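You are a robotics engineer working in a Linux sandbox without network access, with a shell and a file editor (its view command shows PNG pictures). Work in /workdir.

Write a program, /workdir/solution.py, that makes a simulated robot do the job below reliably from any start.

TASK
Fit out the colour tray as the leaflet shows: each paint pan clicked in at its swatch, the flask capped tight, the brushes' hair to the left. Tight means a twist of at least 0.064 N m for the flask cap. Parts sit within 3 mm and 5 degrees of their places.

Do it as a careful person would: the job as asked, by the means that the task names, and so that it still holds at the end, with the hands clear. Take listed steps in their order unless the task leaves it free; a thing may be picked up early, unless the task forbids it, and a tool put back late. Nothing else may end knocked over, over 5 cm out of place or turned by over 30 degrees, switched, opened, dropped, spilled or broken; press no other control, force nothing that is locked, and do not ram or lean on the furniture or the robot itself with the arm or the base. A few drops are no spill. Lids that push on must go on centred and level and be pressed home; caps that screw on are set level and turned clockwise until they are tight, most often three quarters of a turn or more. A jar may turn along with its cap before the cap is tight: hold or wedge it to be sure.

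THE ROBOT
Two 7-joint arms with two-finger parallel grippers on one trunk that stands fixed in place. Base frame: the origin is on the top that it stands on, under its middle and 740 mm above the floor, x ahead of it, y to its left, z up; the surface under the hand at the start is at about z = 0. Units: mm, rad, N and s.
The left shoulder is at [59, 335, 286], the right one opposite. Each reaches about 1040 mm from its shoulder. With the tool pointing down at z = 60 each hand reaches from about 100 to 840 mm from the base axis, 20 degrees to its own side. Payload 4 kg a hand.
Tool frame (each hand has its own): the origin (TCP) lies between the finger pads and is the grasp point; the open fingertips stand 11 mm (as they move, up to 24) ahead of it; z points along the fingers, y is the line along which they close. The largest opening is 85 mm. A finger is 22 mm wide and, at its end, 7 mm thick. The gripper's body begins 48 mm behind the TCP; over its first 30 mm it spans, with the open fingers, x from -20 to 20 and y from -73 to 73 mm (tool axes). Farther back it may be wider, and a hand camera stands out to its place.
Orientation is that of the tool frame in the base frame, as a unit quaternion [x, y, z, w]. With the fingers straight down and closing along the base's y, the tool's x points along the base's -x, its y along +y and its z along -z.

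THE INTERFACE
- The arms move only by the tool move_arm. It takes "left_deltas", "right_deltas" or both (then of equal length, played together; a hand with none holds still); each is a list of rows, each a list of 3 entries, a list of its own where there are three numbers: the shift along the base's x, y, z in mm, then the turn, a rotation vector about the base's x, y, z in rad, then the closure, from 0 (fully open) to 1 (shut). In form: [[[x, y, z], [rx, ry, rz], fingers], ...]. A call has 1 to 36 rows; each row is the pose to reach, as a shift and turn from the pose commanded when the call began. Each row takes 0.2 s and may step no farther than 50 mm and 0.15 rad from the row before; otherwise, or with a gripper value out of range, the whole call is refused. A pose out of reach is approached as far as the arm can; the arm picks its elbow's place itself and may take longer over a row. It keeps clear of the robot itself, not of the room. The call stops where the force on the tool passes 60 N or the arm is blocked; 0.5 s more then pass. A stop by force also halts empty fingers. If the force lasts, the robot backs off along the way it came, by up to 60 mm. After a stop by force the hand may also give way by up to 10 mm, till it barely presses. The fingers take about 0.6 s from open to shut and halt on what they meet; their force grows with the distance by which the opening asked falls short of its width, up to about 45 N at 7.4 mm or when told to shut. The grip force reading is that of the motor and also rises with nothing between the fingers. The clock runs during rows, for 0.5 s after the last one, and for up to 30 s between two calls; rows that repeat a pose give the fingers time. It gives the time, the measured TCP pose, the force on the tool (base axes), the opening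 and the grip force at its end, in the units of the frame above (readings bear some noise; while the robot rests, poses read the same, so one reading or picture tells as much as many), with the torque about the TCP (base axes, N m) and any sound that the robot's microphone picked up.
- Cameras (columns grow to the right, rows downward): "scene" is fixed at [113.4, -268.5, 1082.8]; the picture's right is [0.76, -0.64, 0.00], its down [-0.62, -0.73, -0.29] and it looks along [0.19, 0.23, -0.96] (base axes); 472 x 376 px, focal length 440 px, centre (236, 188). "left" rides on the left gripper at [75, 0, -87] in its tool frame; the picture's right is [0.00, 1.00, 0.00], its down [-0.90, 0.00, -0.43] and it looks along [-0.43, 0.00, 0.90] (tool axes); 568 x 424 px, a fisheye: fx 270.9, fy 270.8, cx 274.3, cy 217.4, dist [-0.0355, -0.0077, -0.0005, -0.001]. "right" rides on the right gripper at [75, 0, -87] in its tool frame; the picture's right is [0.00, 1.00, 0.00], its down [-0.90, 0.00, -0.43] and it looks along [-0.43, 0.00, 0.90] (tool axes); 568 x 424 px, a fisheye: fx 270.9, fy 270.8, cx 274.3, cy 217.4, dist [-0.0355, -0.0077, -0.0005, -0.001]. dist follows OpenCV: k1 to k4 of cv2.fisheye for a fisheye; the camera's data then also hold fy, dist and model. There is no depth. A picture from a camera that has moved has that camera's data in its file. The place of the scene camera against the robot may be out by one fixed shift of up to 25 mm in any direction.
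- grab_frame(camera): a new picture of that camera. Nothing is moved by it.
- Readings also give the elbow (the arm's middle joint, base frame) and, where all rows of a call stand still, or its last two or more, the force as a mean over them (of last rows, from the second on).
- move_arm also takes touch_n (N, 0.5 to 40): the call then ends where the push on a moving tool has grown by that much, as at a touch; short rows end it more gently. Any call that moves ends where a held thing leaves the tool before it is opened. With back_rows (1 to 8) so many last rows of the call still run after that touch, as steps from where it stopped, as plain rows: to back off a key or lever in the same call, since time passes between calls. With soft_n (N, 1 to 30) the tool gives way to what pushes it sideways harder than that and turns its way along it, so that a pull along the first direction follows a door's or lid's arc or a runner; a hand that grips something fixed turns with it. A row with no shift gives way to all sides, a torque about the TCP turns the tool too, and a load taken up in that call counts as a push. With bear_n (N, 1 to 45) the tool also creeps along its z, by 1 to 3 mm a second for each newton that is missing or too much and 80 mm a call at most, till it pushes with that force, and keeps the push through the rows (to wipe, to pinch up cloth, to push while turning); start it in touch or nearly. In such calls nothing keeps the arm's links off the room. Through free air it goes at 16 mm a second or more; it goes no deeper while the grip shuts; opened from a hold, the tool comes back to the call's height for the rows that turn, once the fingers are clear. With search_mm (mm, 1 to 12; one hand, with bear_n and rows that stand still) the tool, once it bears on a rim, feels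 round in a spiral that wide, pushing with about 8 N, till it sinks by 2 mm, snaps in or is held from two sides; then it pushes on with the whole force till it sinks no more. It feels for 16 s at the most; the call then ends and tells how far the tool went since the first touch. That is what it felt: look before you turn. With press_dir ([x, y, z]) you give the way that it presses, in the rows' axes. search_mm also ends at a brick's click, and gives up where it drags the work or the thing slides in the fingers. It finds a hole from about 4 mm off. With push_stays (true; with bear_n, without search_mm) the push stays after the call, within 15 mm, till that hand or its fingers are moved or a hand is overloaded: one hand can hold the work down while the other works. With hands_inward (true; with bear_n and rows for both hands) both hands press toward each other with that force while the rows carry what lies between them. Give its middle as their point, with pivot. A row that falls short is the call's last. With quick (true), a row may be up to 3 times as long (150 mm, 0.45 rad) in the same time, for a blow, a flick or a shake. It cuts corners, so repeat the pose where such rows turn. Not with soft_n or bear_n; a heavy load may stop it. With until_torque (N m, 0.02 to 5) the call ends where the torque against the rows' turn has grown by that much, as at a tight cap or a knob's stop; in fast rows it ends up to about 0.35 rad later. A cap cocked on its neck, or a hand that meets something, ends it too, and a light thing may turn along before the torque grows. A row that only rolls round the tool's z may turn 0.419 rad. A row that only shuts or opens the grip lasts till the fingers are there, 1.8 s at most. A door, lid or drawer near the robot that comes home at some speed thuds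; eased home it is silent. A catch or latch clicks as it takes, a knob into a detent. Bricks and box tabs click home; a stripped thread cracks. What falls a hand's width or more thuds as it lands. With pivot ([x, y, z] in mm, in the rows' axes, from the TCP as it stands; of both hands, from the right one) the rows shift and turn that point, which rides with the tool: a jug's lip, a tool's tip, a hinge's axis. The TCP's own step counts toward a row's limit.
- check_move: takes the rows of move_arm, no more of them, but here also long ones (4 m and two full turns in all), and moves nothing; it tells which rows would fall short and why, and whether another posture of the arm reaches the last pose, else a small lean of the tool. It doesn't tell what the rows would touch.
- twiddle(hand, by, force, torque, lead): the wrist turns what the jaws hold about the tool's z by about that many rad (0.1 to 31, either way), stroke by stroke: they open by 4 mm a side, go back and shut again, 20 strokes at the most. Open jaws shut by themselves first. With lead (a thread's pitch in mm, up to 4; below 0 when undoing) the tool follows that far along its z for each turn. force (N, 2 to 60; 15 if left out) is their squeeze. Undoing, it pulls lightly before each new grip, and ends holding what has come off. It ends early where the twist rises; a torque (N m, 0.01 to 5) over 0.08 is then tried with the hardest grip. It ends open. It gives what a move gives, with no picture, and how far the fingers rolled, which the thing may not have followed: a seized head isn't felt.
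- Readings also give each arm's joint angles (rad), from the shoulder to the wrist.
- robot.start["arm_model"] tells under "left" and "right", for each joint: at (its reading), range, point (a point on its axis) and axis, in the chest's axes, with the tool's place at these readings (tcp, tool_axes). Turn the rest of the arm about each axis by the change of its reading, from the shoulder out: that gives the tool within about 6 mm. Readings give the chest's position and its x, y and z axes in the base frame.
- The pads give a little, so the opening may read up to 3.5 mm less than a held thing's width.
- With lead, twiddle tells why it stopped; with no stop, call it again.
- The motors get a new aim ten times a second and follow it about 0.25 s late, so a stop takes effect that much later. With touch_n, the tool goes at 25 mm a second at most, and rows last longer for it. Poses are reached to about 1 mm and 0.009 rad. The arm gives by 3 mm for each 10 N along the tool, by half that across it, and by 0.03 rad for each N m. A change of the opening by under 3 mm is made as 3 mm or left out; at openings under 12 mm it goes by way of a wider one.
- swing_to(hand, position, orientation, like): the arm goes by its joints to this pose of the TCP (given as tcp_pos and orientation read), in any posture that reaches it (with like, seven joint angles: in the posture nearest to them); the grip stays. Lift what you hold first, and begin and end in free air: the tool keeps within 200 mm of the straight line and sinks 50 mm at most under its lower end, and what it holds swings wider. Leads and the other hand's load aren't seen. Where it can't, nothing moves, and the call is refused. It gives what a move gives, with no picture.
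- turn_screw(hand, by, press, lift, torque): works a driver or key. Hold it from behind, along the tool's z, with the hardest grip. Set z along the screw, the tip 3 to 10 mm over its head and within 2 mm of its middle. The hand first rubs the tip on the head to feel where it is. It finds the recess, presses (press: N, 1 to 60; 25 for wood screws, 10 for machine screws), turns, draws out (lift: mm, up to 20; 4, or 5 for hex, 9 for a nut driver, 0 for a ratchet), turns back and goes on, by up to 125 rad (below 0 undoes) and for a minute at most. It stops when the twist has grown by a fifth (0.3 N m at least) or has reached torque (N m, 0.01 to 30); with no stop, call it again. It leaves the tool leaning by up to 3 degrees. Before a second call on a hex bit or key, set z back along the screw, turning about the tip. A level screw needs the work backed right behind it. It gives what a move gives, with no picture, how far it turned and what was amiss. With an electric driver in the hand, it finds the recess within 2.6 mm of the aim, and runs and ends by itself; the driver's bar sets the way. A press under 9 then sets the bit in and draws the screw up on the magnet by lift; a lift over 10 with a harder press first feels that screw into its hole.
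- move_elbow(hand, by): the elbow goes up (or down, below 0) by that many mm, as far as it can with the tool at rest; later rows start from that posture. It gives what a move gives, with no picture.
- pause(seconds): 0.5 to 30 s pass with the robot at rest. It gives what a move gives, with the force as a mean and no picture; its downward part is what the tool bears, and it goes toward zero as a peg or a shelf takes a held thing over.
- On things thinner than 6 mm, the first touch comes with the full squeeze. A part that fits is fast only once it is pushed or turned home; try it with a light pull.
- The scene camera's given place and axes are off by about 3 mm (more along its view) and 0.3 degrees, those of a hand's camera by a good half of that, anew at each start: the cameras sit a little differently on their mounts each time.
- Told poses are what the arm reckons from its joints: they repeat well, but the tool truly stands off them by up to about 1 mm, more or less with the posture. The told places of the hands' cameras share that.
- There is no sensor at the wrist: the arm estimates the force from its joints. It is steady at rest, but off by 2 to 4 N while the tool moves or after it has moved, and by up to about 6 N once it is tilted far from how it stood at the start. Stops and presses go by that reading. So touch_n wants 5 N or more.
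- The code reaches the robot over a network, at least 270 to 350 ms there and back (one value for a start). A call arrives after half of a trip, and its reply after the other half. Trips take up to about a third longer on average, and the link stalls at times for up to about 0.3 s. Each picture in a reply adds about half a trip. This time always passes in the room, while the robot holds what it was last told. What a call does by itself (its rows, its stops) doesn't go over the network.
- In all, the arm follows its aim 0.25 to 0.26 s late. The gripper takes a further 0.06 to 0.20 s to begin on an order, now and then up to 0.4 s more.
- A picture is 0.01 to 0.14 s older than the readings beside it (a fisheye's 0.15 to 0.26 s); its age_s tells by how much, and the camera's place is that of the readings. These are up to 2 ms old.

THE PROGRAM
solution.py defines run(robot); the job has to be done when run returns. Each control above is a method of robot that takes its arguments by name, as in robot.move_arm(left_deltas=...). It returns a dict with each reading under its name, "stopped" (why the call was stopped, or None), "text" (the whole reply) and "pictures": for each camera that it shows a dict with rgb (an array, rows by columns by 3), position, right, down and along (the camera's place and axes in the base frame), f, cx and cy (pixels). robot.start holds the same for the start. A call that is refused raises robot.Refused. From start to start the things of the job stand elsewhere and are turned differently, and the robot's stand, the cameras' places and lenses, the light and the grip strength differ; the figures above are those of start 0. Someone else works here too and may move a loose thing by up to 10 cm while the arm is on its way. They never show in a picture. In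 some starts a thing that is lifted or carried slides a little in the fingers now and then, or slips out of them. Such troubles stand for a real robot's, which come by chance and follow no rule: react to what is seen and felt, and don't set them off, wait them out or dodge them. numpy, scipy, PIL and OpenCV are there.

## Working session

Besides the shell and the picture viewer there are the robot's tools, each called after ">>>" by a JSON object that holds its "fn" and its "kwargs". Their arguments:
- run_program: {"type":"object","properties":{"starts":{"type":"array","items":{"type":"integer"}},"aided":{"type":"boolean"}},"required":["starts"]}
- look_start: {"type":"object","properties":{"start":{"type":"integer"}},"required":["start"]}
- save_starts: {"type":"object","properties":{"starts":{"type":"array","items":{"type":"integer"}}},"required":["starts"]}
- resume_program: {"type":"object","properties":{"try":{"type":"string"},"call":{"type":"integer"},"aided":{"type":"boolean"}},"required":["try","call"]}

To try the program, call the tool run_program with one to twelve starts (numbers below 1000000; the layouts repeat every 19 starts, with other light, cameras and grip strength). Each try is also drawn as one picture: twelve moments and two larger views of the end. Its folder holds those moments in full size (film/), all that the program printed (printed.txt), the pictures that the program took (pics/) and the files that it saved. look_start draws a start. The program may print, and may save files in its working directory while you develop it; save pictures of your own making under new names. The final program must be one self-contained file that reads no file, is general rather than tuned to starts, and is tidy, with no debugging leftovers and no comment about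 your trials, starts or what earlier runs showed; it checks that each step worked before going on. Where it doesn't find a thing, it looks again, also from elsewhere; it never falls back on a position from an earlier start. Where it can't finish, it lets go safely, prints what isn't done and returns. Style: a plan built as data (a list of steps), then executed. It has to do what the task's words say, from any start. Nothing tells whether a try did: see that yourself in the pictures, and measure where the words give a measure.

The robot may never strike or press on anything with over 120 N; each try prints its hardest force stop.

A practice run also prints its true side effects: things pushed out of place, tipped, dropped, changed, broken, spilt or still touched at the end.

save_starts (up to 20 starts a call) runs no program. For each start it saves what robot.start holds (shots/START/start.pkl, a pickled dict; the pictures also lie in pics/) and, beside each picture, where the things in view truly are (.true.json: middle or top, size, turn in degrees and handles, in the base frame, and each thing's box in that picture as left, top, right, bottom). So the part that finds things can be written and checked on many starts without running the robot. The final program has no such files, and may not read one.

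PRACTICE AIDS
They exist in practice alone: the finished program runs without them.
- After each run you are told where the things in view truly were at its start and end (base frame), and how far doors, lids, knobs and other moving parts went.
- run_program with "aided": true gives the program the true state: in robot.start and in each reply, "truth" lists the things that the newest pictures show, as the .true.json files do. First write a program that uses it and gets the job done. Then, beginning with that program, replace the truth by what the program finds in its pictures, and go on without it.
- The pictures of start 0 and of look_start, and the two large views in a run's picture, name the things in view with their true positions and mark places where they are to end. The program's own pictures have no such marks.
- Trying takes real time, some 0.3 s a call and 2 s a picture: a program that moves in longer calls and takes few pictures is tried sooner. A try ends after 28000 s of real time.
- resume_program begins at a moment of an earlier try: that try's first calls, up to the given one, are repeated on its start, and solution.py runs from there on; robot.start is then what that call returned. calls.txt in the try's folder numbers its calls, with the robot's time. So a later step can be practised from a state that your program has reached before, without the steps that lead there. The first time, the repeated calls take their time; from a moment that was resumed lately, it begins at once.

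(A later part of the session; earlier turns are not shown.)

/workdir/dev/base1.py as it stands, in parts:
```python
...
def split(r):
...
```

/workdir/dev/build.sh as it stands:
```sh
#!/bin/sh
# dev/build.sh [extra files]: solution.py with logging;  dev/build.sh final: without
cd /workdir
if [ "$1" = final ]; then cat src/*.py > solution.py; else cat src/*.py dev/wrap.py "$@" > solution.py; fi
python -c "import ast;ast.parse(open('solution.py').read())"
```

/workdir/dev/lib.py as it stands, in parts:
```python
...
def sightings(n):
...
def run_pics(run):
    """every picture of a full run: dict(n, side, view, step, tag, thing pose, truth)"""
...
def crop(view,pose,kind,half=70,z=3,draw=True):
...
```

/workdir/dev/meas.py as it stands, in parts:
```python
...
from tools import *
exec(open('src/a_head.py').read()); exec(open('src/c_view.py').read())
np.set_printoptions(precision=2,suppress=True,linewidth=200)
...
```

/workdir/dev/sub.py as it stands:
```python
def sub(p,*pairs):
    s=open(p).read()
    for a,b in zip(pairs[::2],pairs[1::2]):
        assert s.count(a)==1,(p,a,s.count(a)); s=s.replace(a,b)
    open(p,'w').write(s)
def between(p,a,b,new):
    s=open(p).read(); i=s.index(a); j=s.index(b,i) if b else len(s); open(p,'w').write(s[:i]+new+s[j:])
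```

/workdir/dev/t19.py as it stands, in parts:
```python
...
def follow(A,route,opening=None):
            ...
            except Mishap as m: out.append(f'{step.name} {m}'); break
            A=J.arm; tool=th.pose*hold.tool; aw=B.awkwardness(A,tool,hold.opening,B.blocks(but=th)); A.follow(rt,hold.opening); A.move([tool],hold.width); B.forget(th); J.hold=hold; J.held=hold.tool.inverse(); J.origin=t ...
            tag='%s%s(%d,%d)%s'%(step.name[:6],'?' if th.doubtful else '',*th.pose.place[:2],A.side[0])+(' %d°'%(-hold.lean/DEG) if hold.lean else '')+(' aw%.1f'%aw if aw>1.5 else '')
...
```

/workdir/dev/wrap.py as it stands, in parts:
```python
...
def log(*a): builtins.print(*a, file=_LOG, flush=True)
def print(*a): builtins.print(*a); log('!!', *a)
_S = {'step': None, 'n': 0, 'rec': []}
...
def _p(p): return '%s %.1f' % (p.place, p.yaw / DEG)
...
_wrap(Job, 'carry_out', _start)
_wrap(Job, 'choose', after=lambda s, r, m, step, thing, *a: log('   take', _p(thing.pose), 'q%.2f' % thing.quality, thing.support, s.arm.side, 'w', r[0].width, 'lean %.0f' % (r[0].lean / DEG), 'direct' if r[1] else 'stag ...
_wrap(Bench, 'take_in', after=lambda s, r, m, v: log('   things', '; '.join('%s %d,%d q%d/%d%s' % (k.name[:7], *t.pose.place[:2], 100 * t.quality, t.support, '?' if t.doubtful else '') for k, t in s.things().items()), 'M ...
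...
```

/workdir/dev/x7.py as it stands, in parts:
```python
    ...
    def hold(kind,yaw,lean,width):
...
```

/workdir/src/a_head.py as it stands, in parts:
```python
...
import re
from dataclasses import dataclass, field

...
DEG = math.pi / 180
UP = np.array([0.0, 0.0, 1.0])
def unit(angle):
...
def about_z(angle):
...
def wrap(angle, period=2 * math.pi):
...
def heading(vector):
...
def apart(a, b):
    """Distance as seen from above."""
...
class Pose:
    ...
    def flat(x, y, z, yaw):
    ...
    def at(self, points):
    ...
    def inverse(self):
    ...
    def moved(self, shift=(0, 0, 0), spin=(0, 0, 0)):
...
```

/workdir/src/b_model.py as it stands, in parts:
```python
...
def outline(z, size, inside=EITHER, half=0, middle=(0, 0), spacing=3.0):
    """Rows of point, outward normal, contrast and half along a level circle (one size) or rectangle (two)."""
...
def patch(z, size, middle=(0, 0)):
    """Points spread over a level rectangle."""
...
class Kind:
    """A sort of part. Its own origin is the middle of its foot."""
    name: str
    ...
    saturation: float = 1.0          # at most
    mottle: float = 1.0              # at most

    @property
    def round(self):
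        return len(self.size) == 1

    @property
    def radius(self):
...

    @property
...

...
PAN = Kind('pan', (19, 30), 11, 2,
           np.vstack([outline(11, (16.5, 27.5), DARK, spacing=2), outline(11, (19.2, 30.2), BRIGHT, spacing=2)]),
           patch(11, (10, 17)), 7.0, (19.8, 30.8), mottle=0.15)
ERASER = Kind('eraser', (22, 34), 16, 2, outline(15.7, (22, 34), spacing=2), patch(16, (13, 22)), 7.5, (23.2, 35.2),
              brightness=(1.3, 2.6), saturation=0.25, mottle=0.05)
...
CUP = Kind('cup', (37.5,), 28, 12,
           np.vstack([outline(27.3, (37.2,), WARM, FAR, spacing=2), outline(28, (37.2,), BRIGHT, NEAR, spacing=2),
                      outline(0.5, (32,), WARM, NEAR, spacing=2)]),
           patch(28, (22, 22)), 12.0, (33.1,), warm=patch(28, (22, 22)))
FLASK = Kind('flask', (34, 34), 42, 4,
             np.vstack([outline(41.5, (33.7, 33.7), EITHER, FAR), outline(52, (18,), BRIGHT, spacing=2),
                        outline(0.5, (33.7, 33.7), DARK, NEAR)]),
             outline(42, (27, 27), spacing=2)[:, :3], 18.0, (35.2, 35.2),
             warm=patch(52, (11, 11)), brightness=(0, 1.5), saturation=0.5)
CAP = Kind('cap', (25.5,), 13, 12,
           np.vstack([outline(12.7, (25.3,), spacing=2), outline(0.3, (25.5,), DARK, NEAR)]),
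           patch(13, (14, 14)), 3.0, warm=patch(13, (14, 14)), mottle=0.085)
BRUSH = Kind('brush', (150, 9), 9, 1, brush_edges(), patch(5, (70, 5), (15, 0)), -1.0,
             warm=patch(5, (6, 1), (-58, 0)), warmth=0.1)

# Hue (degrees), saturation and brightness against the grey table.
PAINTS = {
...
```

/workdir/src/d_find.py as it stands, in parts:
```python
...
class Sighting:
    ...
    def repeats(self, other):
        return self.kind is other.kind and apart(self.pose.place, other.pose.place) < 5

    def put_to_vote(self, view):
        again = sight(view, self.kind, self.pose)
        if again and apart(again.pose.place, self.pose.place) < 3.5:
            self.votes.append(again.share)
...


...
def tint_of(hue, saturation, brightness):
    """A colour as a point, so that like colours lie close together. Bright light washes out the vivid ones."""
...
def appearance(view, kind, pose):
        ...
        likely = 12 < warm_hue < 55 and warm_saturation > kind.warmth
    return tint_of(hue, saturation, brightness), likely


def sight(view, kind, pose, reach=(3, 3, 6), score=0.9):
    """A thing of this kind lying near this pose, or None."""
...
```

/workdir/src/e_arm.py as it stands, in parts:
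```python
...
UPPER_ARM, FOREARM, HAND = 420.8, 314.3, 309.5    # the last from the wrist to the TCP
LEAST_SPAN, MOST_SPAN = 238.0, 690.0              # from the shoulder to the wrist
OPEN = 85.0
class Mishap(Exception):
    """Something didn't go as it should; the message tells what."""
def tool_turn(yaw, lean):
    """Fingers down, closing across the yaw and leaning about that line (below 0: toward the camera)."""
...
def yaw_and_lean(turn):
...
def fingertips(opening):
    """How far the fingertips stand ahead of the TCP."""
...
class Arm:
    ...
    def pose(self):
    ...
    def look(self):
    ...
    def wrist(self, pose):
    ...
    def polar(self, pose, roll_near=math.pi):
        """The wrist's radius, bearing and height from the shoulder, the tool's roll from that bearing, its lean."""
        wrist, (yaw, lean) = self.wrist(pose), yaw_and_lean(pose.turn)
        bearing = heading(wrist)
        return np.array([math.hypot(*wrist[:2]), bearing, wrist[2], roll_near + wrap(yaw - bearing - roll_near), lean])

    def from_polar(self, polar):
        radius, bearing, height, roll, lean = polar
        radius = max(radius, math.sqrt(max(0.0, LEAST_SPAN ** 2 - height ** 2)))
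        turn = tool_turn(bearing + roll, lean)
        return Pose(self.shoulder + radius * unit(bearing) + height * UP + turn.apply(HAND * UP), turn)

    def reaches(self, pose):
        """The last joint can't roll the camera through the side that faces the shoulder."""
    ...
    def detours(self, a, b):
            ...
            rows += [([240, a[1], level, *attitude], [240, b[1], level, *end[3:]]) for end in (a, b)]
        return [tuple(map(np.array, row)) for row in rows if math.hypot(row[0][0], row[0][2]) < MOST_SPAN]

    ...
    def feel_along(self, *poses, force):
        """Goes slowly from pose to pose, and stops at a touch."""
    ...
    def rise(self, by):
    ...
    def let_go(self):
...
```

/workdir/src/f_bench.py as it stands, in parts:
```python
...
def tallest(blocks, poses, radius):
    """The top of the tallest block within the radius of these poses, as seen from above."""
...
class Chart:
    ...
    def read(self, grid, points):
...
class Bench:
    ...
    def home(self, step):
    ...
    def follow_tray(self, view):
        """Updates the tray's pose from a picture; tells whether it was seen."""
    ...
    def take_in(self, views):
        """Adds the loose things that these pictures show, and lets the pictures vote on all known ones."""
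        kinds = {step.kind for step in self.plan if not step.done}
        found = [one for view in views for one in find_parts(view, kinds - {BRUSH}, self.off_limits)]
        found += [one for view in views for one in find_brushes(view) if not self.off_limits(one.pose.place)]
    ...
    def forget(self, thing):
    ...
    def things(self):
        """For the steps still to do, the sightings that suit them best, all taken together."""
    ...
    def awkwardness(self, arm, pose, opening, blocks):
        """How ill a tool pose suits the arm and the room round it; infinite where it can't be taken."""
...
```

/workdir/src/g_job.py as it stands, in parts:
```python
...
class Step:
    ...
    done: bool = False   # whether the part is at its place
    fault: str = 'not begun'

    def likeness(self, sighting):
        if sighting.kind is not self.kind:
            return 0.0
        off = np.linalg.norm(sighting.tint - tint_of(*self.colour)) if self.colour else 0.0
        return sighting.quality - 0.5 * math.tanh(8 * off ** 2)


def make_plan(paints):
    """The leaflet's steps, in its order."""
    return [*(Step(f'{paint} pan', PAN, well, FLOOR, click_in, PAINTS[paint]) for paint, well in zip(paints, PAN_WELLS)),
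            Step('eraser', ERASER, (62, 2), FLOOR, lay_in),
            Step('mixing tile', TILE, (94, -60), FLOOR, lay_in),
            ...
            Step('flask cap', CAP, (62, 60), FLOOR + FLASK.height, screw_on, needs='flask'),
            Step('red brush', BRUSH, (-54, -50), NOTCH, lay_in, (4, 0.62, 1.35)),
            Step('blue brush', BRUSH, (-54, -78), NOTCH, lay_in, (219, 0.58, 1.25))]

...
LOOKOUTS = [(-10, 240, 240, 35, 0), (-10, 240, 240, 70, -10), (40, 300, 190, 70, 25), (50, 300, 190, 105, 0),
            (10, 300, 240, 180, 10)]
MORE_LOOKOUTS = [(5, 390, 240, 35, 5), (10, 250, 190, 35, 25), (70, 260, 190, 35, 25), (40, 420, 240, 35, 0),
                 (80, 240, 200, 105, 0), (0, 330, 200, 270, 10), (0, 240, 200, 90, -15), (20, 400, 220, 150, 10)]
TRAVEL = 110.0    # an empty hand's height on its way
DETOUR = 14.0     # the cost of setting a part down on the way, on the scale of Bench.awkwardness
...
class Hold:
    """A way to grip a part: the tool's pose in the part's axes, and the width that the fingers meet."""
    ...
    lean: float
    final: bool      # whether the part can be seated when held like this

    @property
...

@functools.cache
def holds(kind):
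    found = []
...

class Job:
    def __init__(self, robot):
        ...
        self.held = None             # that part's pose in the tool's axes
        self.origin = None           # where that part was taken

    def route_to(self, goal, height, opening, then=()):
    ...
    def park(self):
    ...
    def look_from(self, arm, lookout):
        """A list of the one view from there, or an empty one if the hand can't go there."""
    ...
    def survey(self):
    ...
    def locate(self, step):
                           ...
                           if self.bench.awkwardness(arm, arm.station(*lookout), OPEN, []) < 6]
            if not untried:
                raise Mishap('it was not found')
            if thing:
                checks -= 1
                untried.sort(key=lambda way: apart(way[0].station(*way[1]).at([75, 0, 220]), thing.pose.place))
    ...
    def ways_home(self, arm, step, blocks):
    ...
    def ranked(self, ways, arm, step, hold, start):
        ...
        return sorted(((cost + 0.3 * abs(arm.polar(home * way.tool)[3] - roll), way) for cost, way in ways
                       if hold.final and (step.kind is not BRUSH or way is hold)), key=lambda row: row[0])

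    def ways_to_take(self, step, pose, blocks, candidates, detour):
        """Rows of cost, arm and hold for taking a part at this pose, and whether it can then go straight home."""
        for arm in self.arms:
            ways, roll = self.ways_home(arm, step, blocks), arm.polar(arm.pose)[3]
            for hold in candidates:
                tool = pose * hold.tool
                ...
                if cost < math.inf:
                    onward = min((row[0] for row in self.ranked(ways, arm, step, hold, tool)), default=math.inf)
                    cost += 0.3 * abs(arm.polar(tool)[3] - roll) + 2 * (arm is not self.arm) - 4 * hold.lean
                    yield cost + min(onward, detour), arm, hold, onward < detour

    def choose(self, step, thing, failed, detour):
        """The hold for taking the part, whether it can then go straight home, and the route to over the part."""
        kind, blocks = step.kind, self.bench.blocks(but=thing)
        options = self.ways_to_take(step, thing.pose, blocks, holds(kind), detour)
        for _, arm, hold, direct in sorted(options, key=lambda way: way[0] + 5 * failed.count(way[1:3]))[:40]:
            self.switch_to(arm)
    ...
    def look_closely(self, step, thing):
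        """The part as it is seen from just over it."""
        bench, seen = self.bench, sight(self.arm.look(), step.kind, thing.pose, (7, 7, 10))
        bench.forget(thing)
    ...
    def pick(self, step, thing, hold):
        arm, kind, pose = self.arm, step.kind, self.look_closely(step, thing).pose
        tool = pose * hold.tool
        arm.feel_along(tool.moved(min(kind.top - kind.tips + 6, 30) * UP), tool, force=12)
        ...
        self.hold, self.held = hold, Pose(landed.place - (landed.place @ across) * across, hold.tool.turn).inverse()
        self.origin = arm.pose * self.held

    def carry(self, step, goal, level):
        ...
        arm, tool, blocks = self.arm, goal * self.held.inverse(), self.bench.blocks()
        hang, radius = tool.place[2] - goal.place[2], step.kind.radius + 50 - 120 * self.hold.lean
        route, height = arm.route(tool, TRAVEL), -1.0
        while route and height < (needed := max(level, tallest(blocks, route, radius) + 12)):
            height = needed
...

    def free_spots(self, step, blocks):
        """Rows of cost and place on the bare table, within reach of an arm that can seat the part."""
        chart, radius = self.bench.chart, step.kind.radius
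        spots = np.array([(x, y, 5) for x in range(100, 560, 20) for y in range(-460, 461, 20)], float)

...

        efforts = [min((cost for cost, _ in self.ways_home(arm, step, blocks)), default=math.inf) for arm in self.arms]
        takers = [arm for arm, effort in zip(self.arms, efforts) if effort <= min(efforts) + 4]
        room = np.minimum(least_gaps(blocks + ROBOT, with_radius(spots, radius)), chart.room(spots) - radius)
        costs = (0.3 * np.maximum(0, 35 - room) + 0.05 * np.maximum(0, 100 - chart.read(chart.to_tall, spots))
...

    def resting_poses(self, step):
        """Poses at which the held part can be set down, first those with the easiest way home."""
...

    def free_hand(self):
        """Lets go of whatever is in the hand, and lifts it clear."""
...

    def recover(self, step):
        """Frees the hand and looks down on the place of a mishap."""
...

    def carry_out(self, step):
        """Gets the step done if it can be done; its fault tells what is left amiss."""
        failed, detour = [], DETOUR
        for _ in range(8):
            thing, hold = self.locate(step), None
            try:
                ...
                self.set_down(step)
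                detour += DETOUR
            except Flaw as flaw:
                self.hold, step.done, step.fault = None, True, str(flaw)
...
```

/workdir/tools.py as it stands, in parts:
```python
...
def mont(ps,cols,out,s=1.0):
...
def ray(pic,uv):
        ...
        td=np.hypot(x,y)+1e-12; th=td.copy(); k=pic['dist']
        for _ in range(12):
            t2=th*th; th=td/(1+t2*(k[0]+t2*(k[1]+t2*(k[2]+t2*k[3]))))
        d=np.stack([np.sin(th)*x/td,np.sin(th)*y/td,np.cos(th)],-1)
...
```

```bash
cd /workdir; python - <<'EOF'
exec(open('dev/sub.py').read())
# --- model
p='src/b_model.py'
sub(p,'''    """A sort of part. Its own origin is the middle of its foot."""''','''    """A sort of part, in one way of resting on the table. Its own origin is the middle of its foot."""''',
'''    mottle: float = 1.0              # at most
''','''    mottle: float = 1.0              # at most
    turned: 'Kind' = None            # if it has tipped over: what it becomes when its x is turned upward

    @property
    def upright(self):
        return self.turned.upright if self.turned else self
''',
'''# Hue (degrees)''','''
def tipped(turned, size, height, symmetry=1, edges=None, **changes):
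    """A part that has tipped over. One that lies on its side has its top toward +x."""
    edges = outline(height - 0.3, size, spacing=2) if edges is None else edges
    face = patch(height, (0.55 * size[0], 0.55 * size[-1]))
    brass = face if turned.warm is not None else None
    return replace(turned, **{**dict(size=size, height=height, symmetry=symmetry, edges=edges, face=face, warm=brass,
                                     tips=max(3.0, height / 2 - 6), turned=turned), **changes})


WHITE = dict(brightness=(1.5, 9), saturation=0.18)
PAN_SIDE = tipped(PAN, (11, 30), 19, **WHITE)
CUP_SIDE = tipped(CUP, (28, 35), 35, edges=outline(17.5, (28, 35), spacing=2))
CAP_SIDE = tipped(CAP, (13, 25.5), 25.5, edges=outline(12.7, (13, 25.5), spacing=2), mottle=1)
TIPPED = [PAN_SIDE, tipped(PAN, (11, 19), 30, **WHITE), tipped(PAN_SIDE, (19, 30), 11, 2),
          tipped(ERASER, (16, 34), 22, 2), tipped(ERASER, (16, 22), 34, 2),
          CUP_SIDE, tipped(CUP_SIDE, (33,), 28, 12), CAP_SIDE, tipped(CAP_SIDE, (25.5,), 13, 12),
          tipped(FLASK, (42, 34), 34, warm=patch(22, (4, 8), (27, 0)))]

# Hue (degrees)''')
sub('src/a_head.py','import dataclass, field','import dataclass, field, replace')
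# --- find
p='src/d_find.py'
sub(p,"apart(self.pose.place, other.pose.place) < 5","apart(self.pose.place, other.pose.place) < 7",
'''        again = sight(view, self.kind, self.pose)
        if again and apart(again.pose.place, self.pose.place) < 3.5:''','''        again = sight(view, self.kind, self.pose, (4, 4, 6))
        if again and apart(again.pose.place, self.pose.place) < 5:''',
"    return tint_of(hue, saturation, brightness), likely","    return tint_of(hue, saturation, 1.0 if kind is BRUSH else brightness), likely")
# --- arm
p='src/e_arm.py'
sub(p,'''"""The wrist's radius, bearing and height from the shoulder, the tool's roll from that bearing, its lean."""''','''"""The wrist's radius and bearing from the shoulder, and the tool's height, roll from that bearing and lean."""''',
'''        bearing = heading(wrist)
        return np.array([math.hypot(*wrist[:2]), bearing, wrist[2], roll_near + wrap(yaw - bearing - roll_near), lean])''',
'''        roll = roll_near + wrap(yaw - heading(wrist) - roll_near)
        return np.array([math.hypot(*wrist[:2]), heading(wrist), pose.place[2], roll, lean])''',
'''        radius = max(radius, math.sqrt(max(0.0, LEAST_SPAN ** 2 - height ** 2)))
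        turn = tool_turn(bearing + roll, lean)
        return Pose(self.shoulder + radius * unit(bearing) + height * UP + turn.apply(HAND * UP), turn)''',
'''        rise, turn = height + HAND * math.cos(lean) - self.shoulder[2], tool_turn(bearing + roll, lean)
        radius = max(radius, math.sqrt(max(0.0, LEAST_SPAN ** 2 - rise ** 2)))
        return Pose(self.shoulder + radius * unit(bearing) + rise * UP + turn.apply(HAND * UP), turn)''',
"if math.hypot(row[0][0], row[0][2]) < MOST_SPAN]","if self.reaches(self.from_polar(row[0]))]")
# --- bench
p='src/f_bench.py'
sub(p,'''        kinds = {step.kind for step in self.plan if not step.done}
''','''        kinds = {kind for step in self.plan if not step.done for kind in step.kinds}
''')
# --- job
p='src/g_job.py'
sub(p,'''    fault: str = 'not begun'

    def likeness(self, sighting):
        if sighting.kind is not self.kind:
            return 0.0
        off = np.linalg.norm(sighting.tint - tint_of(*self.colour)) if self.colour else 0.0
''','''    fault: str = 'not begun'
    upset: bool = False  # whether the part may have tipped over

    @property
    def kinds(self):
        return [self.kind] + [kind for kind in TIPPED if self.upset and kind.upright is self.kind]

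    def likeness(self, sighting):
        if sighting.kind not in self.kinds:
            return 0.0
        painted = self.colour and sighting.kind is self.kind
        off = np.linalg.norm(sighting.tint - tint_of(*self.colour)) if painted else 0.0
''',
"(4, 0.62, 1.35)","(4, 0.62, 1)","(219, 0.58, 1.25)","(219, 0.58, 1)",
'''    final: bool      # whether the part can be seated when held like this
''','''    final: bool      # whether the part can be seated, or a tipped one turned over, when held like this
    over: Pose = None    # for turning it over: the axes that it then has, in those that it has now
''')
between(p,'@functools.cache\ndef holds','class Job:','''def turning_holds(kind):
    """Leaning grips from which the hand can swing over by a quarter turn without meeting the table."""
    length, width = kind.size[0], kind.size[-1]
    across = about_z(0 if kind.turned.round or kind.turned.size[1] == width else math.pi / 2)
    over = Pose(np.array([-length / 2, 0, kind.height / 2]), Rot.from_rotvec([0, math.pi / 2, 0]) * across)
    for yaw, lean in ((0, -60), (0, -52), (180, 30), (180, 38)):
        turn = tool_turn(yaw * DEG, lean * DEG)
        ahead = turn.apply(UP)
        tips = np.maximum(kind.height / 2 * UP + 6 * ahead, [1.5 - length / 2 - 11 * ahead[2], 0, 1.5 - 11 * ahead[0]])
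        for way in range(kind.symmetry):
            spin = Pose.flat(0, 0, 0, 2 * math.pi * way / kind.symmetry)
            yield Hold(spin * Pose(tips - fingertips(width) * ahead, turn), width, lean * DEG, True, spin * over)


@functools.cache
def holds(kind):
    found = list(turning_holds(kind)) if kind.turned else []
    for lean in np.radians([0] if kind is BRUSH else [0, -8, -16, -23, -30, -36, -42]):
        for quarters in np.arange(0, 4, 0.25 if kind.round else 2 if kind.turned else 1):
            width = kind.size[0 if kind.round or quarters % 2 else 1]
            turn = tool_turn(quarters * math.pi / 2, lean)
            tips = max(kind.tips, 1.5 + 11 * math.sin(-lean)) if lean else kind.tips
            if width < 65:
                tool = Pose(tips * UP - fingertips(width) * turn.apply(UP), turn)
                found.append(Hold(tool, width, lean, lean == 0 and width == kind.size[-1] and not kind.turned))
    return found


''')
EOF
python - <<'EOF'
import sys; sys.path.insert(0,'/workdir')
exec(open('/workdir/dev/lib.py').read())
for h in holds(PAN_SIDE)[:4]:
    held=h.tool.inverse()*h.over; tool2=held.inverse()
    print(h.tool.turn.apply(UP),h.tool.at([0,0,fingertips(30)]),h.tool.at([75,0,-100]),'|',tool2.at([0,0,fingertips(30)]),tool2.at([75,0,-100]),np.degrees(yaw_and_lean(tool2.turn)))
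import pickle; m=pickle.load(open('/workdir/shots/0/start.pkl','rb'))['arm_model']['right']
print([j['range'] for j in (m['joints'] if isinstance(m,dict) else m)])
EOF
```

```text
[ 0.87  0.   -0.5 ] [5.2 0.  6.5] [-138.99    0.      3.14] | [ 3.   0.  10.7] [   6.36    0.   -133.49] [  0. -30.]
[ 0.79  0.   -0.62] [4.73 0.   5.81] [-138.52    0.     22.55] | [ 3.69  0.   10.23] [ -13.05    0.   -133.02] [  0. -38.]
[ 0.5  -0.   -0.87] [5.53 0.   4.3 ] [  8.89  -0.   148.49] | [ 5.2   0.   11.03] [-138.99   -0.     14.39] [-180.   60.]
[ 0.62 -0.   -0.79] [4.67 0.   4.77] [-12.07   0.   148.02] | [ 4.73  0.   10.17] [-138.52    0.     -6.57] [-180.   52.]Traceback (most recent call last):
  File "<stdin>", line 7, in <module>
KeyError: 'joints'
```

```bash
cd /workdir; python - <<'EOF'
exec(open('dev/sub.py').read())
p='src/g_job.py'
sub(p,"((0, -60), (0, -52), (180, 30), (180, 38))","((0, 58), (0, 50), (180, -32), (180, -40))",
"        self.origin = None           # where that part was taken\n","        self.taken = None            # the sighting of that part where it was taken\n",
'''            ways, roll = self.ways_home(arm, step, blocks), arm.polar(arm.pose)[3]
''','''            roll = arm.polar(arm.pose)[3]
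''',
'''    def ways_to_take(self, step, pose, blocks, candidates, detour):
        """Rows of cost, arm and hold for taking a part at this pose, and whether it can then go straight home."""
        for arm in self.arms:
''','''    def ways_to_take(self, step, pose, blocks, homes, candidates, detour):
        """Rows of cost, arm and hold for taking a part at this pose, and whether it can then go straight home."""
        for arm, ways in homes.items():
''',
'''                    onward = min((row[0] for row in self.ranked(ways, arm, step, hold, tool)), default=math.inf)
                    cost += 0.3 * abs(arm.polar(tool)[3] - roll) + 2 * (arm is not self.arm) - 4 * hold.lean
                    yield cost + min(onward, detour), arm, hold, onward < detour
''','''                    cost += 0.3 * abs(arm.polar(tool)[3] - roll) + 2 * (arm is not self.arm) + 4 * abs(hold.lean)
                    if hold.over:
                        yield cost, arm, hold, False
                    else:
                        onward = min((row[0] for row in self.ranked(ways, arm, step, hold, tool)), default=math.inf)
                        yield cost + min(onward, detour), arm, hold, onward < detour
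''',
'''        kind, blocks = step.kind, self.bench.blocks(but=thing)
        options = self.ways_to_take(step, thing.pose, blocks, holds(kind), detour)
''','''        kind, blocks = thing.kind, self.bench.blocks(but=thing)
        homes = {arm: self.ways_home(arm, step, blocks) for arm in self.arms}
        options = self.ways_to_take(step, thing.pose, blocks, homes, holds(kind), detour)
''',
"sight(self.arm.look(), step.kind, thing.pose","sight(self.arm.look(), thing.kind, thing.pose",
'''        arm, kind, pose = self.arm, step.kind, self.look_closely(step, thing).pose
''','''        self.taken = self.look_closely(step, thing)
        arm, kind, pose = self.arm, thing.kind, self.taken.pose
''',
"        self.origin = arm.pose * self.held\n","",
"step.kind.radius + 50 - 120 * self.hold.lean","step.kind.radius + 50 + 120 * abs(self.hold.lean)",
"tallest(blocks, route, radius) + 12))","tallest(blocks, route, radius) + 12 + 15 * bool(self.hold.over)))",
'''    def free_spots(self, step, blocks):''','''    def free_spots(self, radius, blocks, homes):''',
'''        chart, radius = self.bench.chart, step.kind.radius
''','''        chart = self.bench.chart
''',
'''        efforts = [min((cost for cost, _ in self.ways_home(arm, step, blocks)), default=math.inf) for arm in self.arms]
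        takers = [arm for arm, effort in zip(self.arms, efforts) if effort <= min(efforts) + 4]
''','''        efforts = {arm: min((cost for cost, _ in ways), default=math.inf) for arm, ways in homes.items()}
        takers = [arm for arm in self.arms if efforts[arm] <= min(efforts.values()) + 4]
''')
between(p,'    def resting_poses','    def free_hand','''    def resting_poses(self, step, kind):
        """Poses at which the held part can be set down as that kind, first those with the easiest way on."""
        arm, blocks, rows = self.arm, self.bench.blocks(), []
        roll, final = arm.polar(arm.pose)[3], [hold for hold in holds(kind) if hold.final]
        homes = {taker: self.ways_home(taker, step, blocks) for taker in self.arms}

        def effort(goal):
            tool = goal * self.held.inverse()
            return self.bench.awkwardness(arm, tool, self.hold.opening, blocks) + 0.5 * abs(arm.polar(tool)[3] - roll)

        for cost, spot in self.free_spots(step.kind.radius + 15 * bool(self.hold.over), blocks, homes):
            goals = sorted((Pose.flat(*spot[:2], 0, yaw) for yaw in np.radians(range(0, 360, 30))), key=effort)
            for goal in goals[:5 if kind.turned or self.hold.over else 1]:
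                onward = min((way[0] for way in self.ways_to_take(step, goal, blocks, homes, final, 3 * DETOUR)), default=99)
                rows.append((cost + effort(goal) + onward, goal))
        return [goal for cost, goal in sorted(rows, key=lambda row: row[0]) if cost < math.inf][:25]

    def lay_down(self, level=0.0):
        """Lowers the held part till it stands on what is under it, and lets go."""
        arm = self.arm
        for force in (6, 12):
            gap = (arm.pose * self.held).place[2] - level
            if gap > 3:
                arm.feel_along(arm.pose.moved(-(gap + 3) * UP), force=force)
        arm.let_go()
        self.hold = None

    def set_down(self, step):
        """Sets the held part on the table, to be taken anew; with a grip meant for it, a quarter turn over."""
        taken, held, over = self.taken, self.held, self.hold.over
        kind = taken.kind.turned if over else taken.kind
        self.held = held * over if over else held
        goal = next((goal for goal in self.resting_poses(step, kind) if self.carry(step, goal, 20)), None)
        if goal is None:
            kind, goal, self.held = taken.kind, taken.pose, held
        self.lay_down(goal.place[2])
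        if kind.turned or not over:
            self.bench.sightings.append(replace(taken, kind=kind, pose=goal))
        if over:
            self.look_down()

''')
sub(p,'''        if goal is None:
            kind, goal, self.held = taken.kind, taken.pose, held
''','''        if goal is None:
            kind, goal, self.held = taken.kind, taken.pose, held
            if not self.carry(step, goal, goal.place[2] + 20):
                raise Mishap('there is no room to set it down')
''')
between(p,'    def recover','    def carry_out','''    def look_down(self):
        """Rises over the place where the fingers are, and takes in what lies there."""
        arm, tips = self.arm, self.arm.pose.at([0, 0, 20]) * [1, 1, 0]
        yaw, lean = yaw_and_lean(arm.pose.turn)
        poses = [Pose(tips + 190 * UP, tool_turn(yaw + spin * DEG, part * lean))
                 for part in (0, 0.5, 1) for spin in (0, 60, -60)]
        poses.sort(key=lambda pose: round(min(self.bench.awkwardness(arm, pose, OPEN, []), 99) / 5))
        route = next(filter(None, (self.route_to(pose, TRAVEL, OPEN) for pose in poses)), None)
        if route:
            arm.follow(route, OPEN)
        view = arm.look()
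        self.bench.follow_tray(view)
        self.bench.take_in([view])

    def recover(self, step):
        """Frees the hand and looks at the place of a mishap."""
        if self.holding:
            self.arm.rise(15)
            with contextlib.suppress(Mishap):
                self.set_down(step)
        step.upset |= self.hold is not None
        self.free_hand()
        self.look_down()

''')
sub(p,"        for _ in range(8):\n            thing, hold","        for _ in range(12):\n            thing, hold",
"                detour += DETOUR\n","                detour += 0 if hold.over else DETOUR\n",
'''            if not untried:
                raise Mishap('it was not found')
''','''            if not untried:
                raise Mishap('it was not found')
            step.upset |= thing is None and len(untried) < 12
''',
"                       if hold.final and (step","                       if hold.final and (step")
sub('dev/wrap.py',"log('   take', _p(thing.pose),","log('   take', _p(thing.pose), thing.kind.size,")
sub('dev/t19.py',"J.origin=th.pose","J.taken=th")
EOF
python - <<'EOF'
exec(open('/workdir/dev/lib.py').read())
for k in (PAN_SIDE,TIPPED[1],TIPPED[-1]):
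  for h in holds(k)[:4:2]:
    held=h.tool.inverse()*h.over; tool2=held.inverse()
    print(h.tool.turn.apply(UP),h.tool.at([0,0,fingertips(h.width)]),h.tool.at([75,0,-100]),'|',tool2.at([0,0,fingertips(h.width)]),tool2.at([75,0,-100]),np.degrees(yaw_and_lean(tool2.turn)))
import pickle; m=pickle.load(open('/workdir/shots/0/start.pkl','rb'))['arm_model']['right']
print(str(m)[:900])
EOF
```

```text
[-0.85  0.   -0.53] [ 1.83  0.   10.83] [ 66.55   0.   139.71] | [-1.33  0.    7.33] [-130.21    0.     72.05] [  0. -32.]
[-0.53  0.   -0.85] [5.33 0.   7.33] [134.21  -0.    72.05] | [ 2.17  0.   10.83] [-62.55  -0.   139.71] [-180.   58.]
[-0.85  0.   -0.53] [ 1.83  0.   11.82] [ 67.07   0.   141.02] | [ 0.   -3.18  7.33] [ -0.   126.02  72.57] [-90. -32.]
[-0.53  0.   -0.85] [5.33 0.   9.91] [134.53  -0.    75.15] | [ 0.   -5.09 10.83] [ -0.    60.15 140.03] [-270.   58.]
[-0.85  0.   -0.53] [-5.09  0.   13.82] [ 59.33   0.   142.51] | [ 3.18  0.   15.91] [-125.51    0.     80.33] [  0. -32.]
[-0.53  0.   -0.85] [-3.18  0.   11.91] [125.51  -0.    76.33] | [ 5.09  0.   17.82] [-59.33  -0.   146.51] [-180.   58.]
{'at': [-0.60214, 0.58538, -1.32418, 1.46154, 0.56776, 1.52751, 2.43631], 'range': [[-3.05433, 3.05433], [-2.19911, 2.19911], [-3.05433, 3.05433], [0.03491, 2.53073], [-3.05433, 3.05433], [-2.04204, 2.04204], [-3.05433, 3.05433]], 'point': [[60.0, -330.0, -128.3], [57.0, -334.4, 0.0], [149.2, -405.5, 175.4], [241.6, -467.2, 354.1], [397.1, -328.4, 348.5], [477.8, -259.9, 343.9], [477.8, -259.9, 176.5]], 'axis': [[0.0, 0.0, 1.0], [0.5664, 0.8241, 0.0], [-0.4554, 0.313, -0.8335], [-0.5278, 0.659, 0.5359], [-0.7624, -0.6457, 0.0433], [-0.6464, 0.763, -0.0016], [-0.001, 0.0013, 1.0]], 'slides': [False, False, False, False, False, False, False], 'tcp': [478.0, -260.1,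 34.4], 'tool_axes': [[-1.0, 0.0024, -0.001], [0.0024, 1.0, -0.0013], [0.001, -0.0013, -1.0]]}
```

```bash
cd /workdir; python - <<'EOF'
exec(open('dev/sub.py').read())
p='src/g_job.py'
sub(p,"max(level, tallest(blocks, route, radius) + 12 + 15 * bool(self.hold.over)))","max(level, tallest(blocks, route, radius) + 12) + 15 * bool(self.hold.over))")
EOF
cat > dev/h_tip.py <<'EOF'

def _look_closely(self, step, thing):
    seen = sight(self.arm.look(), thing.kind, thing.pose, (7, 7, 10))
    self.bench.forget(thing)
    return seen or thing
Job.look_closely = _look_closely
def _tip(job, name, to=None, quarter=False):
    b = job.bench; step = next(s for s in b.plan if s.name == name); _S['step'] = step; log('==', name, 'cpu 0')
    thing = _S.get(name) or b.things()[step]; step.upset = True
    if to:
        k = thing.kind
        if quarter:
            k = replace(k, size=k.size[::-1], edges=outline(k.height, k.size[::-1], spacing=2)); thing = replace(thing, pose=thing.pose * Pose.flat(0, 0, 0, math.pi / 2))
        thing = replace(thing, kind=replace(k, turned=to))
    for k in range(3):
        try:
            hold, direct, route = job.choose(step, thing, [], DETOUR)
            job.arm.follow(route, hold.opening); job.pick(step, thing, hold)
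            added = []
            class L(list):
                def append(s, x): added.append(x); list.append(s, x)
            b.sightings = L(b.sightings)
            job.set_down(step)
            if added: thing = _S[name] = added[0]; log('   placed', _p(thing.pose), thing.kind.size)
            if hold.over: break
        except Mishap as m:
            print(name, m); job.free_hand(); break
def _pics(job):
    _S['step'] = None; log('== pics cpu 0')
    for arm in job.arms:
        for lo in (LOOKOUTS[1], MORE_LOOKOUTS[0]): job.look_from(arm, lo)
def _run(robot):
    job = Job(robot); job.survey()
    T = {(k.upright.name, k.size): k for k in TIPPED}
    _tip(job, 'yellow pan', PAN_SIDE); _tip(job, 'grey pan', PAN_SIDE); _tip(job, 'grey pan'); _tip(job, 'red pan', T['pan', (11, 19)], True)
    _tip(job, 'eraser', T['eraser', (16, 34)]); _tip(job, 'back cup', CUP_SIDE); _tip(job, 'back cup'); _tip(job, 'front cup', CUP_SIDE)
    _tip(job, 'flask', T['flask', (42, 34)]); _tip(job, 'flask cap', CAP_SIDE)
    _pics(job)
    _tip(job, 'flask cap')
    _pics(job)
    job.park()
EOF
dev/build.sh dev/h_tip.py
```

```text
(no output)
```

>>> {"fn": "run_program", "kwargs": {"starts": [4,7], "aided": true}}

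```text
start 4: the program crashed; ended at 272 s after 175 calls; force stops 0; side effects: none; picture: runs/018_start4/film.png
truly, at the start (base frame, mm): colour tray middle [346.0, -140.0, 17.0], turned -91.0 degrees; square water flask middle [325.0, -355.0, 26.0], turned -96.0 degrees; brass dipper cup middle [490.0, -262.0, 14.0], turned -28.0 degrees; brass dipper cup middle [372.0, -415.0, 14.0], turned 60.0 degrees; putty eraser middle [126.0, -210.0, 8.0], turned 89.0 degrees; china mixing tile middle [455.0, -402.0, 8.0], turned 76.0 degrees; red pocket brush middle [519.0, -130.0, 16.0], turned -90.0 degrees; blue pocket brush middle [482.0, -130.0, 16.0], turned -90.0 degrees; yellow paint pan middle [259.0, 50.0, 6.0], turned -95.0 degrees; orange paint pan middle [107.0, 89.0, 6.0], turned -27.0 degrees; red paint pan middle [514.0, 77.0, 6.0], turned -71.0 degrees; pink paint pan middle [373.0, 137.0, 6.0], turned -111.0 degrees; purple paint pan middle [486.0, 176.0, 6.0], turned -47.0 degrees; blue paint pan middle [190.0, -23.0, 6.0], turned -90.0 degrees; teal paint pan middle [327.0, 185.0, 6.0], turned 110.0 degrees; green paint pan middle [436.0, 109.0, 6.0], turned -99.0 degrees
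truly, at the end (base frame, mm): colour tray middle [346.0, -140.0, 17.0], turned -91.0 degrees; square water flask middle [325.0, -355.0, 26.0], turned -96.0 degrees; brass dipper cup middle [490.0, -262.0, 14.0], turned -28.0 degrees; brass dipper cup middle [539.0, -461.0, 17.0], turned 89.0 degrees; putty eraser middle [240.0, 160.0, 11.0], turned 90.0 degrees; china mixing tile middle [455.0, -402.0, 8.0], turned 76.0 degrees; red pocket brush middle [519.0, -130.0, 16.0], turned -90.0 degrees; blue pocket brush middle [482.0, -130.0, 16.0], turned -90.0 degrees; yellow paint pan middle [219.0, 80.0, 10.0], turned 60.0 degrees; orange paint pan middle [107.0, 89.0, 6.0], turned -27.0 degrees; red paint pan middle [520.0, 100.0, 15.0], turned -30.0 degrees; pink paint pan middle [373.0, 137.0, 6.0], turned -111.0 degrees; purple paint pan middle [486.0, 176.0, 6.0], turned -47.0 degrees; blue paint pan middle [190.0, -23.0, 6.0], turned -90.0 degrees; teal paint pan middle [327.0, 185.0, 6.0], turned 110.0 degrees; green paint pan middle [436.0, 109.0, 6.0], turned -99.0 degrees
[ -3.7,   0. ,  28. ],
       [  0. ,   0. ,  28. ],
       [  3.7,   0. ,  28. ],
       [  7.3,   0. ,  28. ],
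       [ 11. ,   0. ,  28. ],
       [-11. ,   3.7,  28. ],
       [ -7.3,   3.7,  28. ],
       [ -3.7,   3.7,  28. ],
       [  0. ,   3.7,  28. ],
       [  3.7,   3.7,  28. ],
       [  7.3,   3.7,  28. ],
       [ 11. ,   3.7,  28. ],
       [-11. ,   7.3,  28. ],
       [ -7.3,   7.3,  28. ],
       [ -3.7,   7.3,  28. ],
       [  0. ,   7.3,  28. ],
       [  3.7,   7.3,  28. ],
       [  7.3,   7.3,  28. ],
       [ 11. ,   7.3,  28. ],
       [-11. ,  11. ,  28. ],
       [ -7.3,  11. ,  28. ],
       [ -3.7,  11. ,  28. ],
       [  0. ,  11. ,  28. ],
       [  3.7,  11. ,  28. ],
       [  7.3,  11. ,  28. ],
       [ 11. ,  11. ,  28. ]]), tips=12.0, well=(33.1,), warm=array([[-11. , -11. ,  28. ],
       [ -7.3, -11. ,  28. ],
       [ -3.7, -11. ,  28. ],
       [  0. , -11. ,  28. ],
       [  3.7, -11. ,  28. ],
       [  7.3, -11. ,  28. ],
       [ 11. , -11. ,  28. ],
       [-11. ,  -7.3,  28. ],
       [ -7.3,  -7.3,  28. ],
       [ -3.7,  -7.3,  28. ],
       [  0. ,  -7.3,  28. ],
       [  3.7,  -7.3,  28. ],
       [  7.3,  -7.3,  28. ],
       [ 11. ,  -7.3,  28. ],
       [-11. ,  -3.7,  28. ],
       [ -7.3,  -3.7,  28. ],
       [ -3.7,  -3.7,  28. ],
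       [  0. ,  -3.7,  28. ],
       [  3.7,  -3.7,  28. ],
       [  7.3,  -3.7,  28. ],
       [ 11. ,  -3.7,  28. ],
       [-11. ,   0. ,  28. ],
       [ -7.3,   0. ,  28. ],
       [ -3.7,   0. ,  28. ],
       [  0. ,   0. ,  28. ],
       [  3.7,   0. ,  28. ],
       [  7.3,   0. ,  28. ],
       [ 11. ,   0. ,  28. ],
       [-11. ,   3.7,  28. ],
       [ -7.3,   3.7,  28. ],
       [ -3.7,   3.7,  28. ],
       [  0. ,   3.7,  28. ],
       [  3.7,   3.7,  28. ],
       [  7.3,   3.7,  28. ],
       [ 11. ,   3.7,  28. ],
       [-11. ,   7.3,  28. ],
       [ -7.3,   7.3,  28. ],
       [ -3.7,   7.3,  28. ],
       [  0. ,   7.3,  28. ],
       [  3.7,   7.3,  28. ],
       [  7.3,   7.3,  28. ],
       [ 11. ,   7.3,  28. ],
       [-11. ,  11. ,  28. ],
       [ -7.3,  11. ,  28. ],
       [ -3.7,  11. ,  28. ],
       [  0. ,  11. ,  28. ],
       [  3.7,  11. ,  28. ],
       [  7.3,  11. ,  28. ],
       [ 11. ,  11. ,  28. ]]), warmth=0.3, brightness=(0.2, 9), saturation=1.0, mottle=1.0, turned=None), well=(122, 2), level=14.0, seat=<function _seat.<locals>.g at 0x7f5a11c098a0>, colour=None, needs=None, done=False, fault='not begun', upset=False)

start 7: the program crashed; ended at 316 s after 170 calls; force stops 0; side effects: none; picture: runs/018_start7/film.png
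truly, at the start (base frame, mm): colour tray middle [241.0, -28.0, 17.0], turned 180.0 degrees; square water flask middle [303.0, -232.0, 26.0], turned 5.0 degrees; brass dipper cup middle [389.0, -264.0, 14.0], turned -175.0 degrees; brass dipper cup middle [548.0, -466.0, 14.0], turned 74.0 degrees; putty eraser middle [467.0, -135.0, 8.0], turned 45.0 degrees; china mixing tile middle [320.0, -445.0, 8.0], turned 66.0 degrees; red pocket brush middle [514.0, -11.0, 16.0], turned -84.0 degrees; blue pocket brush middle [477.0, -15.0, 16.0], turned -84.0 degrees; yellow paint pan middle [397.0, 205.0, 6.0], turned -125.0 degrees; orange paint pan middle [152.0, 218.0, 6.0], turned 69.0 degrees; red paint pan middle [497.0, 113.0, 6.0], turned -67.0 degrees; pink paint pan middle [246.0, 127.0, 6.0], turned -55.0 degrees; purple paint pan middle [494.0, 248.0, 6.0], turned -10.0 degrees; blue paint pan middle [136.0, 120.0, 6.0], turned 1.0 degrees; teal paint pan middle [191.0, 120.0, 6.0], turned -110.0 degrees; green paint pan middle [467.0, 192.0, 6.0], turned 38.0 degrees
truly, at the end (base frame, mm): colour tray middle [241.0, -28.0, 17.0], turned 180.0 degrees; square water flask middle [258.0, 216.0, 17.0], turned -31.0 degrees; brass dipper cup middle [452.0, 120.0, 17.0], turned 179.0 degrees; brass dipper cup middle [548.0, -466.0, 14.0], turned 74.0 degrees; putty eraser middle [99.0, -200.0, 11.0], turned 31.0 degrees; china mixing tile middle [320.0, -445.0, 8.0], turned 66.0 degrees; red pocket brush middle [514.0, -11.0, 16.0], turned -84.0 degrees; blue pocket brush middle [477.0, -15.0, 16.0], turned -84.0 degrees; yellow paint pan middle [540.0, 320.0, 10.0], turned 90.0 degrees; orange paint pan middle [152.0, 218.0, 6.0], turned 69.0 degrees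; red paint pan middle [430.0, 150.0, 6.0], turned -68.0 degrees; pink paint pan middle [246.0, 127.0, 6.0], turned -55.0 degrees; purple paint pan middle [494.0, 248.0, 6.0], turned -10.0 degrees; blue paint pan middle [136.0, 120.0, 6.0], turned 1.0 degrees; teal paint pan middle [191.0, 120.0, 6.0], turned -110.0 degrees; green paint pan middle [467.0, 192.0, 6.0], turned 38.0 degrees
red pan the fingers did not close on it
back cup the fingers met something on the way down
front cup the fingers did not close on it
Traceback (most recent call last):
  File "solution.py", line 1549, in run
    try: _run(_Robot(robot))
         ~~~~^^^^^^^^^^^^^^^
  File "solution.py", line 1591, in _run
    _pics(job)
    ~~~~~^^^^^
  File "solution.py", line 1584, in _pics
    for lo in (LOOKOUTS[1], MORE_LOOKOUTS[0]): job.look_from(arm, lo)
                                               ~~~~~~~~~~~~~^^^^^^^^^
  File "solution.py", line 1159, in look_from
    arm.follow(route, OPEN)
    ~~~~~~~~~~^^^^^^^^^^^^^
  File "solution.py", line 701, in follow
    raise Mishap(f'the {self.side} hand did not arrive')
<run_path>.Mishap: the left hand did not arrive
```

```bash
cd /workdir
for r in 018_start4 018_start7; do grep -E '^== |^   take|^   placed|^   sight|^!!|did not|stopped in.*(block|force passed)' runs/$r/log.txt | sed -e 's/ cpu.*//' -e 's/array(.*//' -e 's/  */ /g' | tr '\n' ' ' | sed 's/== /\n/g' | cut -c1-330; echo; done; tail -4 runs/018_start7/log.txt | cut -c1-420
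```

```text
yellow pan  take [259.3 48.4 0. ] 84.9 (19, 30) q0.99 3 left w 30 lean -32 staged  sight ('[259.1 46.4 0. ] 85.8', 'share 0.98',   placed [220. 80. 0.] -120.0 (11, 30) 
grey pan  take [318. 124.9 0. ] 10.9 (19, 30) q1.03 6 left w 30 lean -32 staged  sight ('[319.9 125.6 0. ] 11.8', 'share 0.66',   placed [260. 140. 0.] 60.0 (11, 30) 
grey pan  take [260. 140. 0.] 60.0 (11, 30) q0.99 1 left w 30 lean -32 staged  sight ('[261.9 141.5 0. ] 60.2', 'share 0.92',   placed [543.2 259.9 0. ] 36.2 (22, 34) 
red pan  take [515.4 75.6 0. ] -163.9 (30, 19) q0.91 4 left w 19 lean 50 staged  sight None  placed [520. 100. 0.] -120.0 (11, 19) 
eraser  take [ 126.5 -211. 0. ] 89.6 (22, 34) q1.13 4 right w 34 lean -32 staged  sight ('[ 127.2 -210.8 0. ] 89.9', 'share 0.73',   placed [240. 160. 0.] 90.0 (16, 34) 
back cup  take [ 371.6 -415. 0. ] 0.0 (37.5,) q1.00 2 right w 37.5 lean -32 staged  sight ('[ 370.7 -415.5 0. ] 0.0', 'share 0.89',   placed [ 540. -460. 0.] 90.0 (28, 35) 
back cup  take [ 540. -460. 0.] 90.0 (28, 35) q0.81 1 right w 35 lean -32 staged  sight ('[ 540.1 -462.2 0. ] 96.3', 'share 0.50',  !! back cup the fingers did not close on it 
front cup 


yellow pan  take [396.8 205.9 0. ] 54.2 (19, 30) q0.96 6 left w 30 lean -32 staged  sight ('[396.7 206.3 0. ] 55.1', 'share 0.59',   placed [540. 320. 0.] 90.0 (11, 30) 
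grey pan  take [240.2 235.6 0. ] 136.9 (19, 30) q0.96 6 left w 30 lean -32 staged  sight ('[241.7 235.8 0. ] 135.0', 'share 0.63',   placed [420. 140. 0.] -90.0 (11, 30) 
grey pan  take [420. 140. 0.] -90.0 (11, 30) q0.98 1 left w 30 lean -32 staged  sight ('[421.6 140.4 0. ] -89.9', 'share 1.00',   placed [ 197.3 -205.2 0. ] -120.1 (11, 19) 
red pan  take [497.8 114.5 0. ] -148.7 (30, 19) q1.01 8 left w 19 lean -32 staged  sight None !! red pan the fingers did not close on it 
eraser  take [ 467.1 -134.9 0. ] 43.6 (22, 34) q0.99 6 left w 34 lean -32 staged  sight ('[ 468.9 -134.6 0. ] 45.1', 'share 0.81',   placed [ 100. -200. 0.] -150.0 (16, 34) 
back cup  take [ 389.3 -264.4 0. ] 0.0 (37.5,) q1.06 5 left w 37.5 lean 50 staged  sight ('[ 389.3 -262.2 0. ] 0.0', 'share 0.64',   placed [440. 120. 0.] 180.0 (28, 35) 
back cup  take [440. 120. 0.] 180.0 (28, 35) q0.80 1 left w 35 lean -32 staged  sight None !! back cup the fingers met something on the way down 
front cup  take [187. 236.4 0. ] 0.0 (37.5,) q0.58 1 left w 37.5 lean -32 staged  sight None !! front cup the fingers did not close on it 
flask  take [ 303.7 -231.3 0. ] 5.6 (34, 34) q0.93 5 left w 34 lean -32 staged  sight None  placed [260. 220. 0.] 60.0 (42, 34) 
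flask cap  take [ 183.3 -306.9 0. ] 0.0 (25.5,) q1.18 6 left w 25.5 lean -32 staged  sight ('[ 182.2 -306.3 0. ] 0.0', 'share 0.96',   placed [360. 240. 0.] 90.0 (13, 25.5) 
pics 

#166 pic right [('colour t', [241.0, -28.0, 17.0], 180.0, 0)]
#168 309.2 r 8  [ 369.1 -329.1  520.4] [-32.8  -0.3] w 85.3 F [-0.6  0.7  0.4] Mz 0.05  
#170 315.6 l 27  [290.5 369.5 251.4] [89.1 -9.7] w 85.3 F [1.  0.6 0.1] Mz 0.14  ['left hand out of reach, approached as far as the arm can: row 26 (row 26: joint 6, 7 at its end (1 is at the shoulder); short by 13.0 mm and 0.157 rad)']
cpu 53
```

```bash
cd /workdir; cat > dev/t26.py <<'EOF'
exec(open('dev/lib.py').read())
ims=[]
for run in ('018_start4','018_start7'):
    R=run_pics(run); L=open('runs/'+run+'/log.txt').read().split('\n')
    for r in R:
        if r['step'] in (None,'pics'): continue
        v=r['view']
        if r['tag']=='pick': P=r['take']; h=60
        else:
            i=[k for k,l in enumerate(L) if l.startswith('#%d pic'%r['n'])][0]
            l=[l for l in L[:i] if 'touch_n' in l][-1]; xyz=list(map(float,re.findall(r'\[([^]]*)\]',l)[0].split())); P=Pose.flat(xyz[0],xyz[1],0,0); h=50
        o=cv2.resize(crop(v,P,PAN,h,3,False),(250,250)); cv2.putText(o,'%s %d %s'%(run[-1],r['n'],r['tag']),(5,15),0,.5,(0,255,255),1); ims.append(o)
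mont(ims,7,'v/b.png')
EOF
timeout 500 python dev/t26.py
```

```text
(no output)
```

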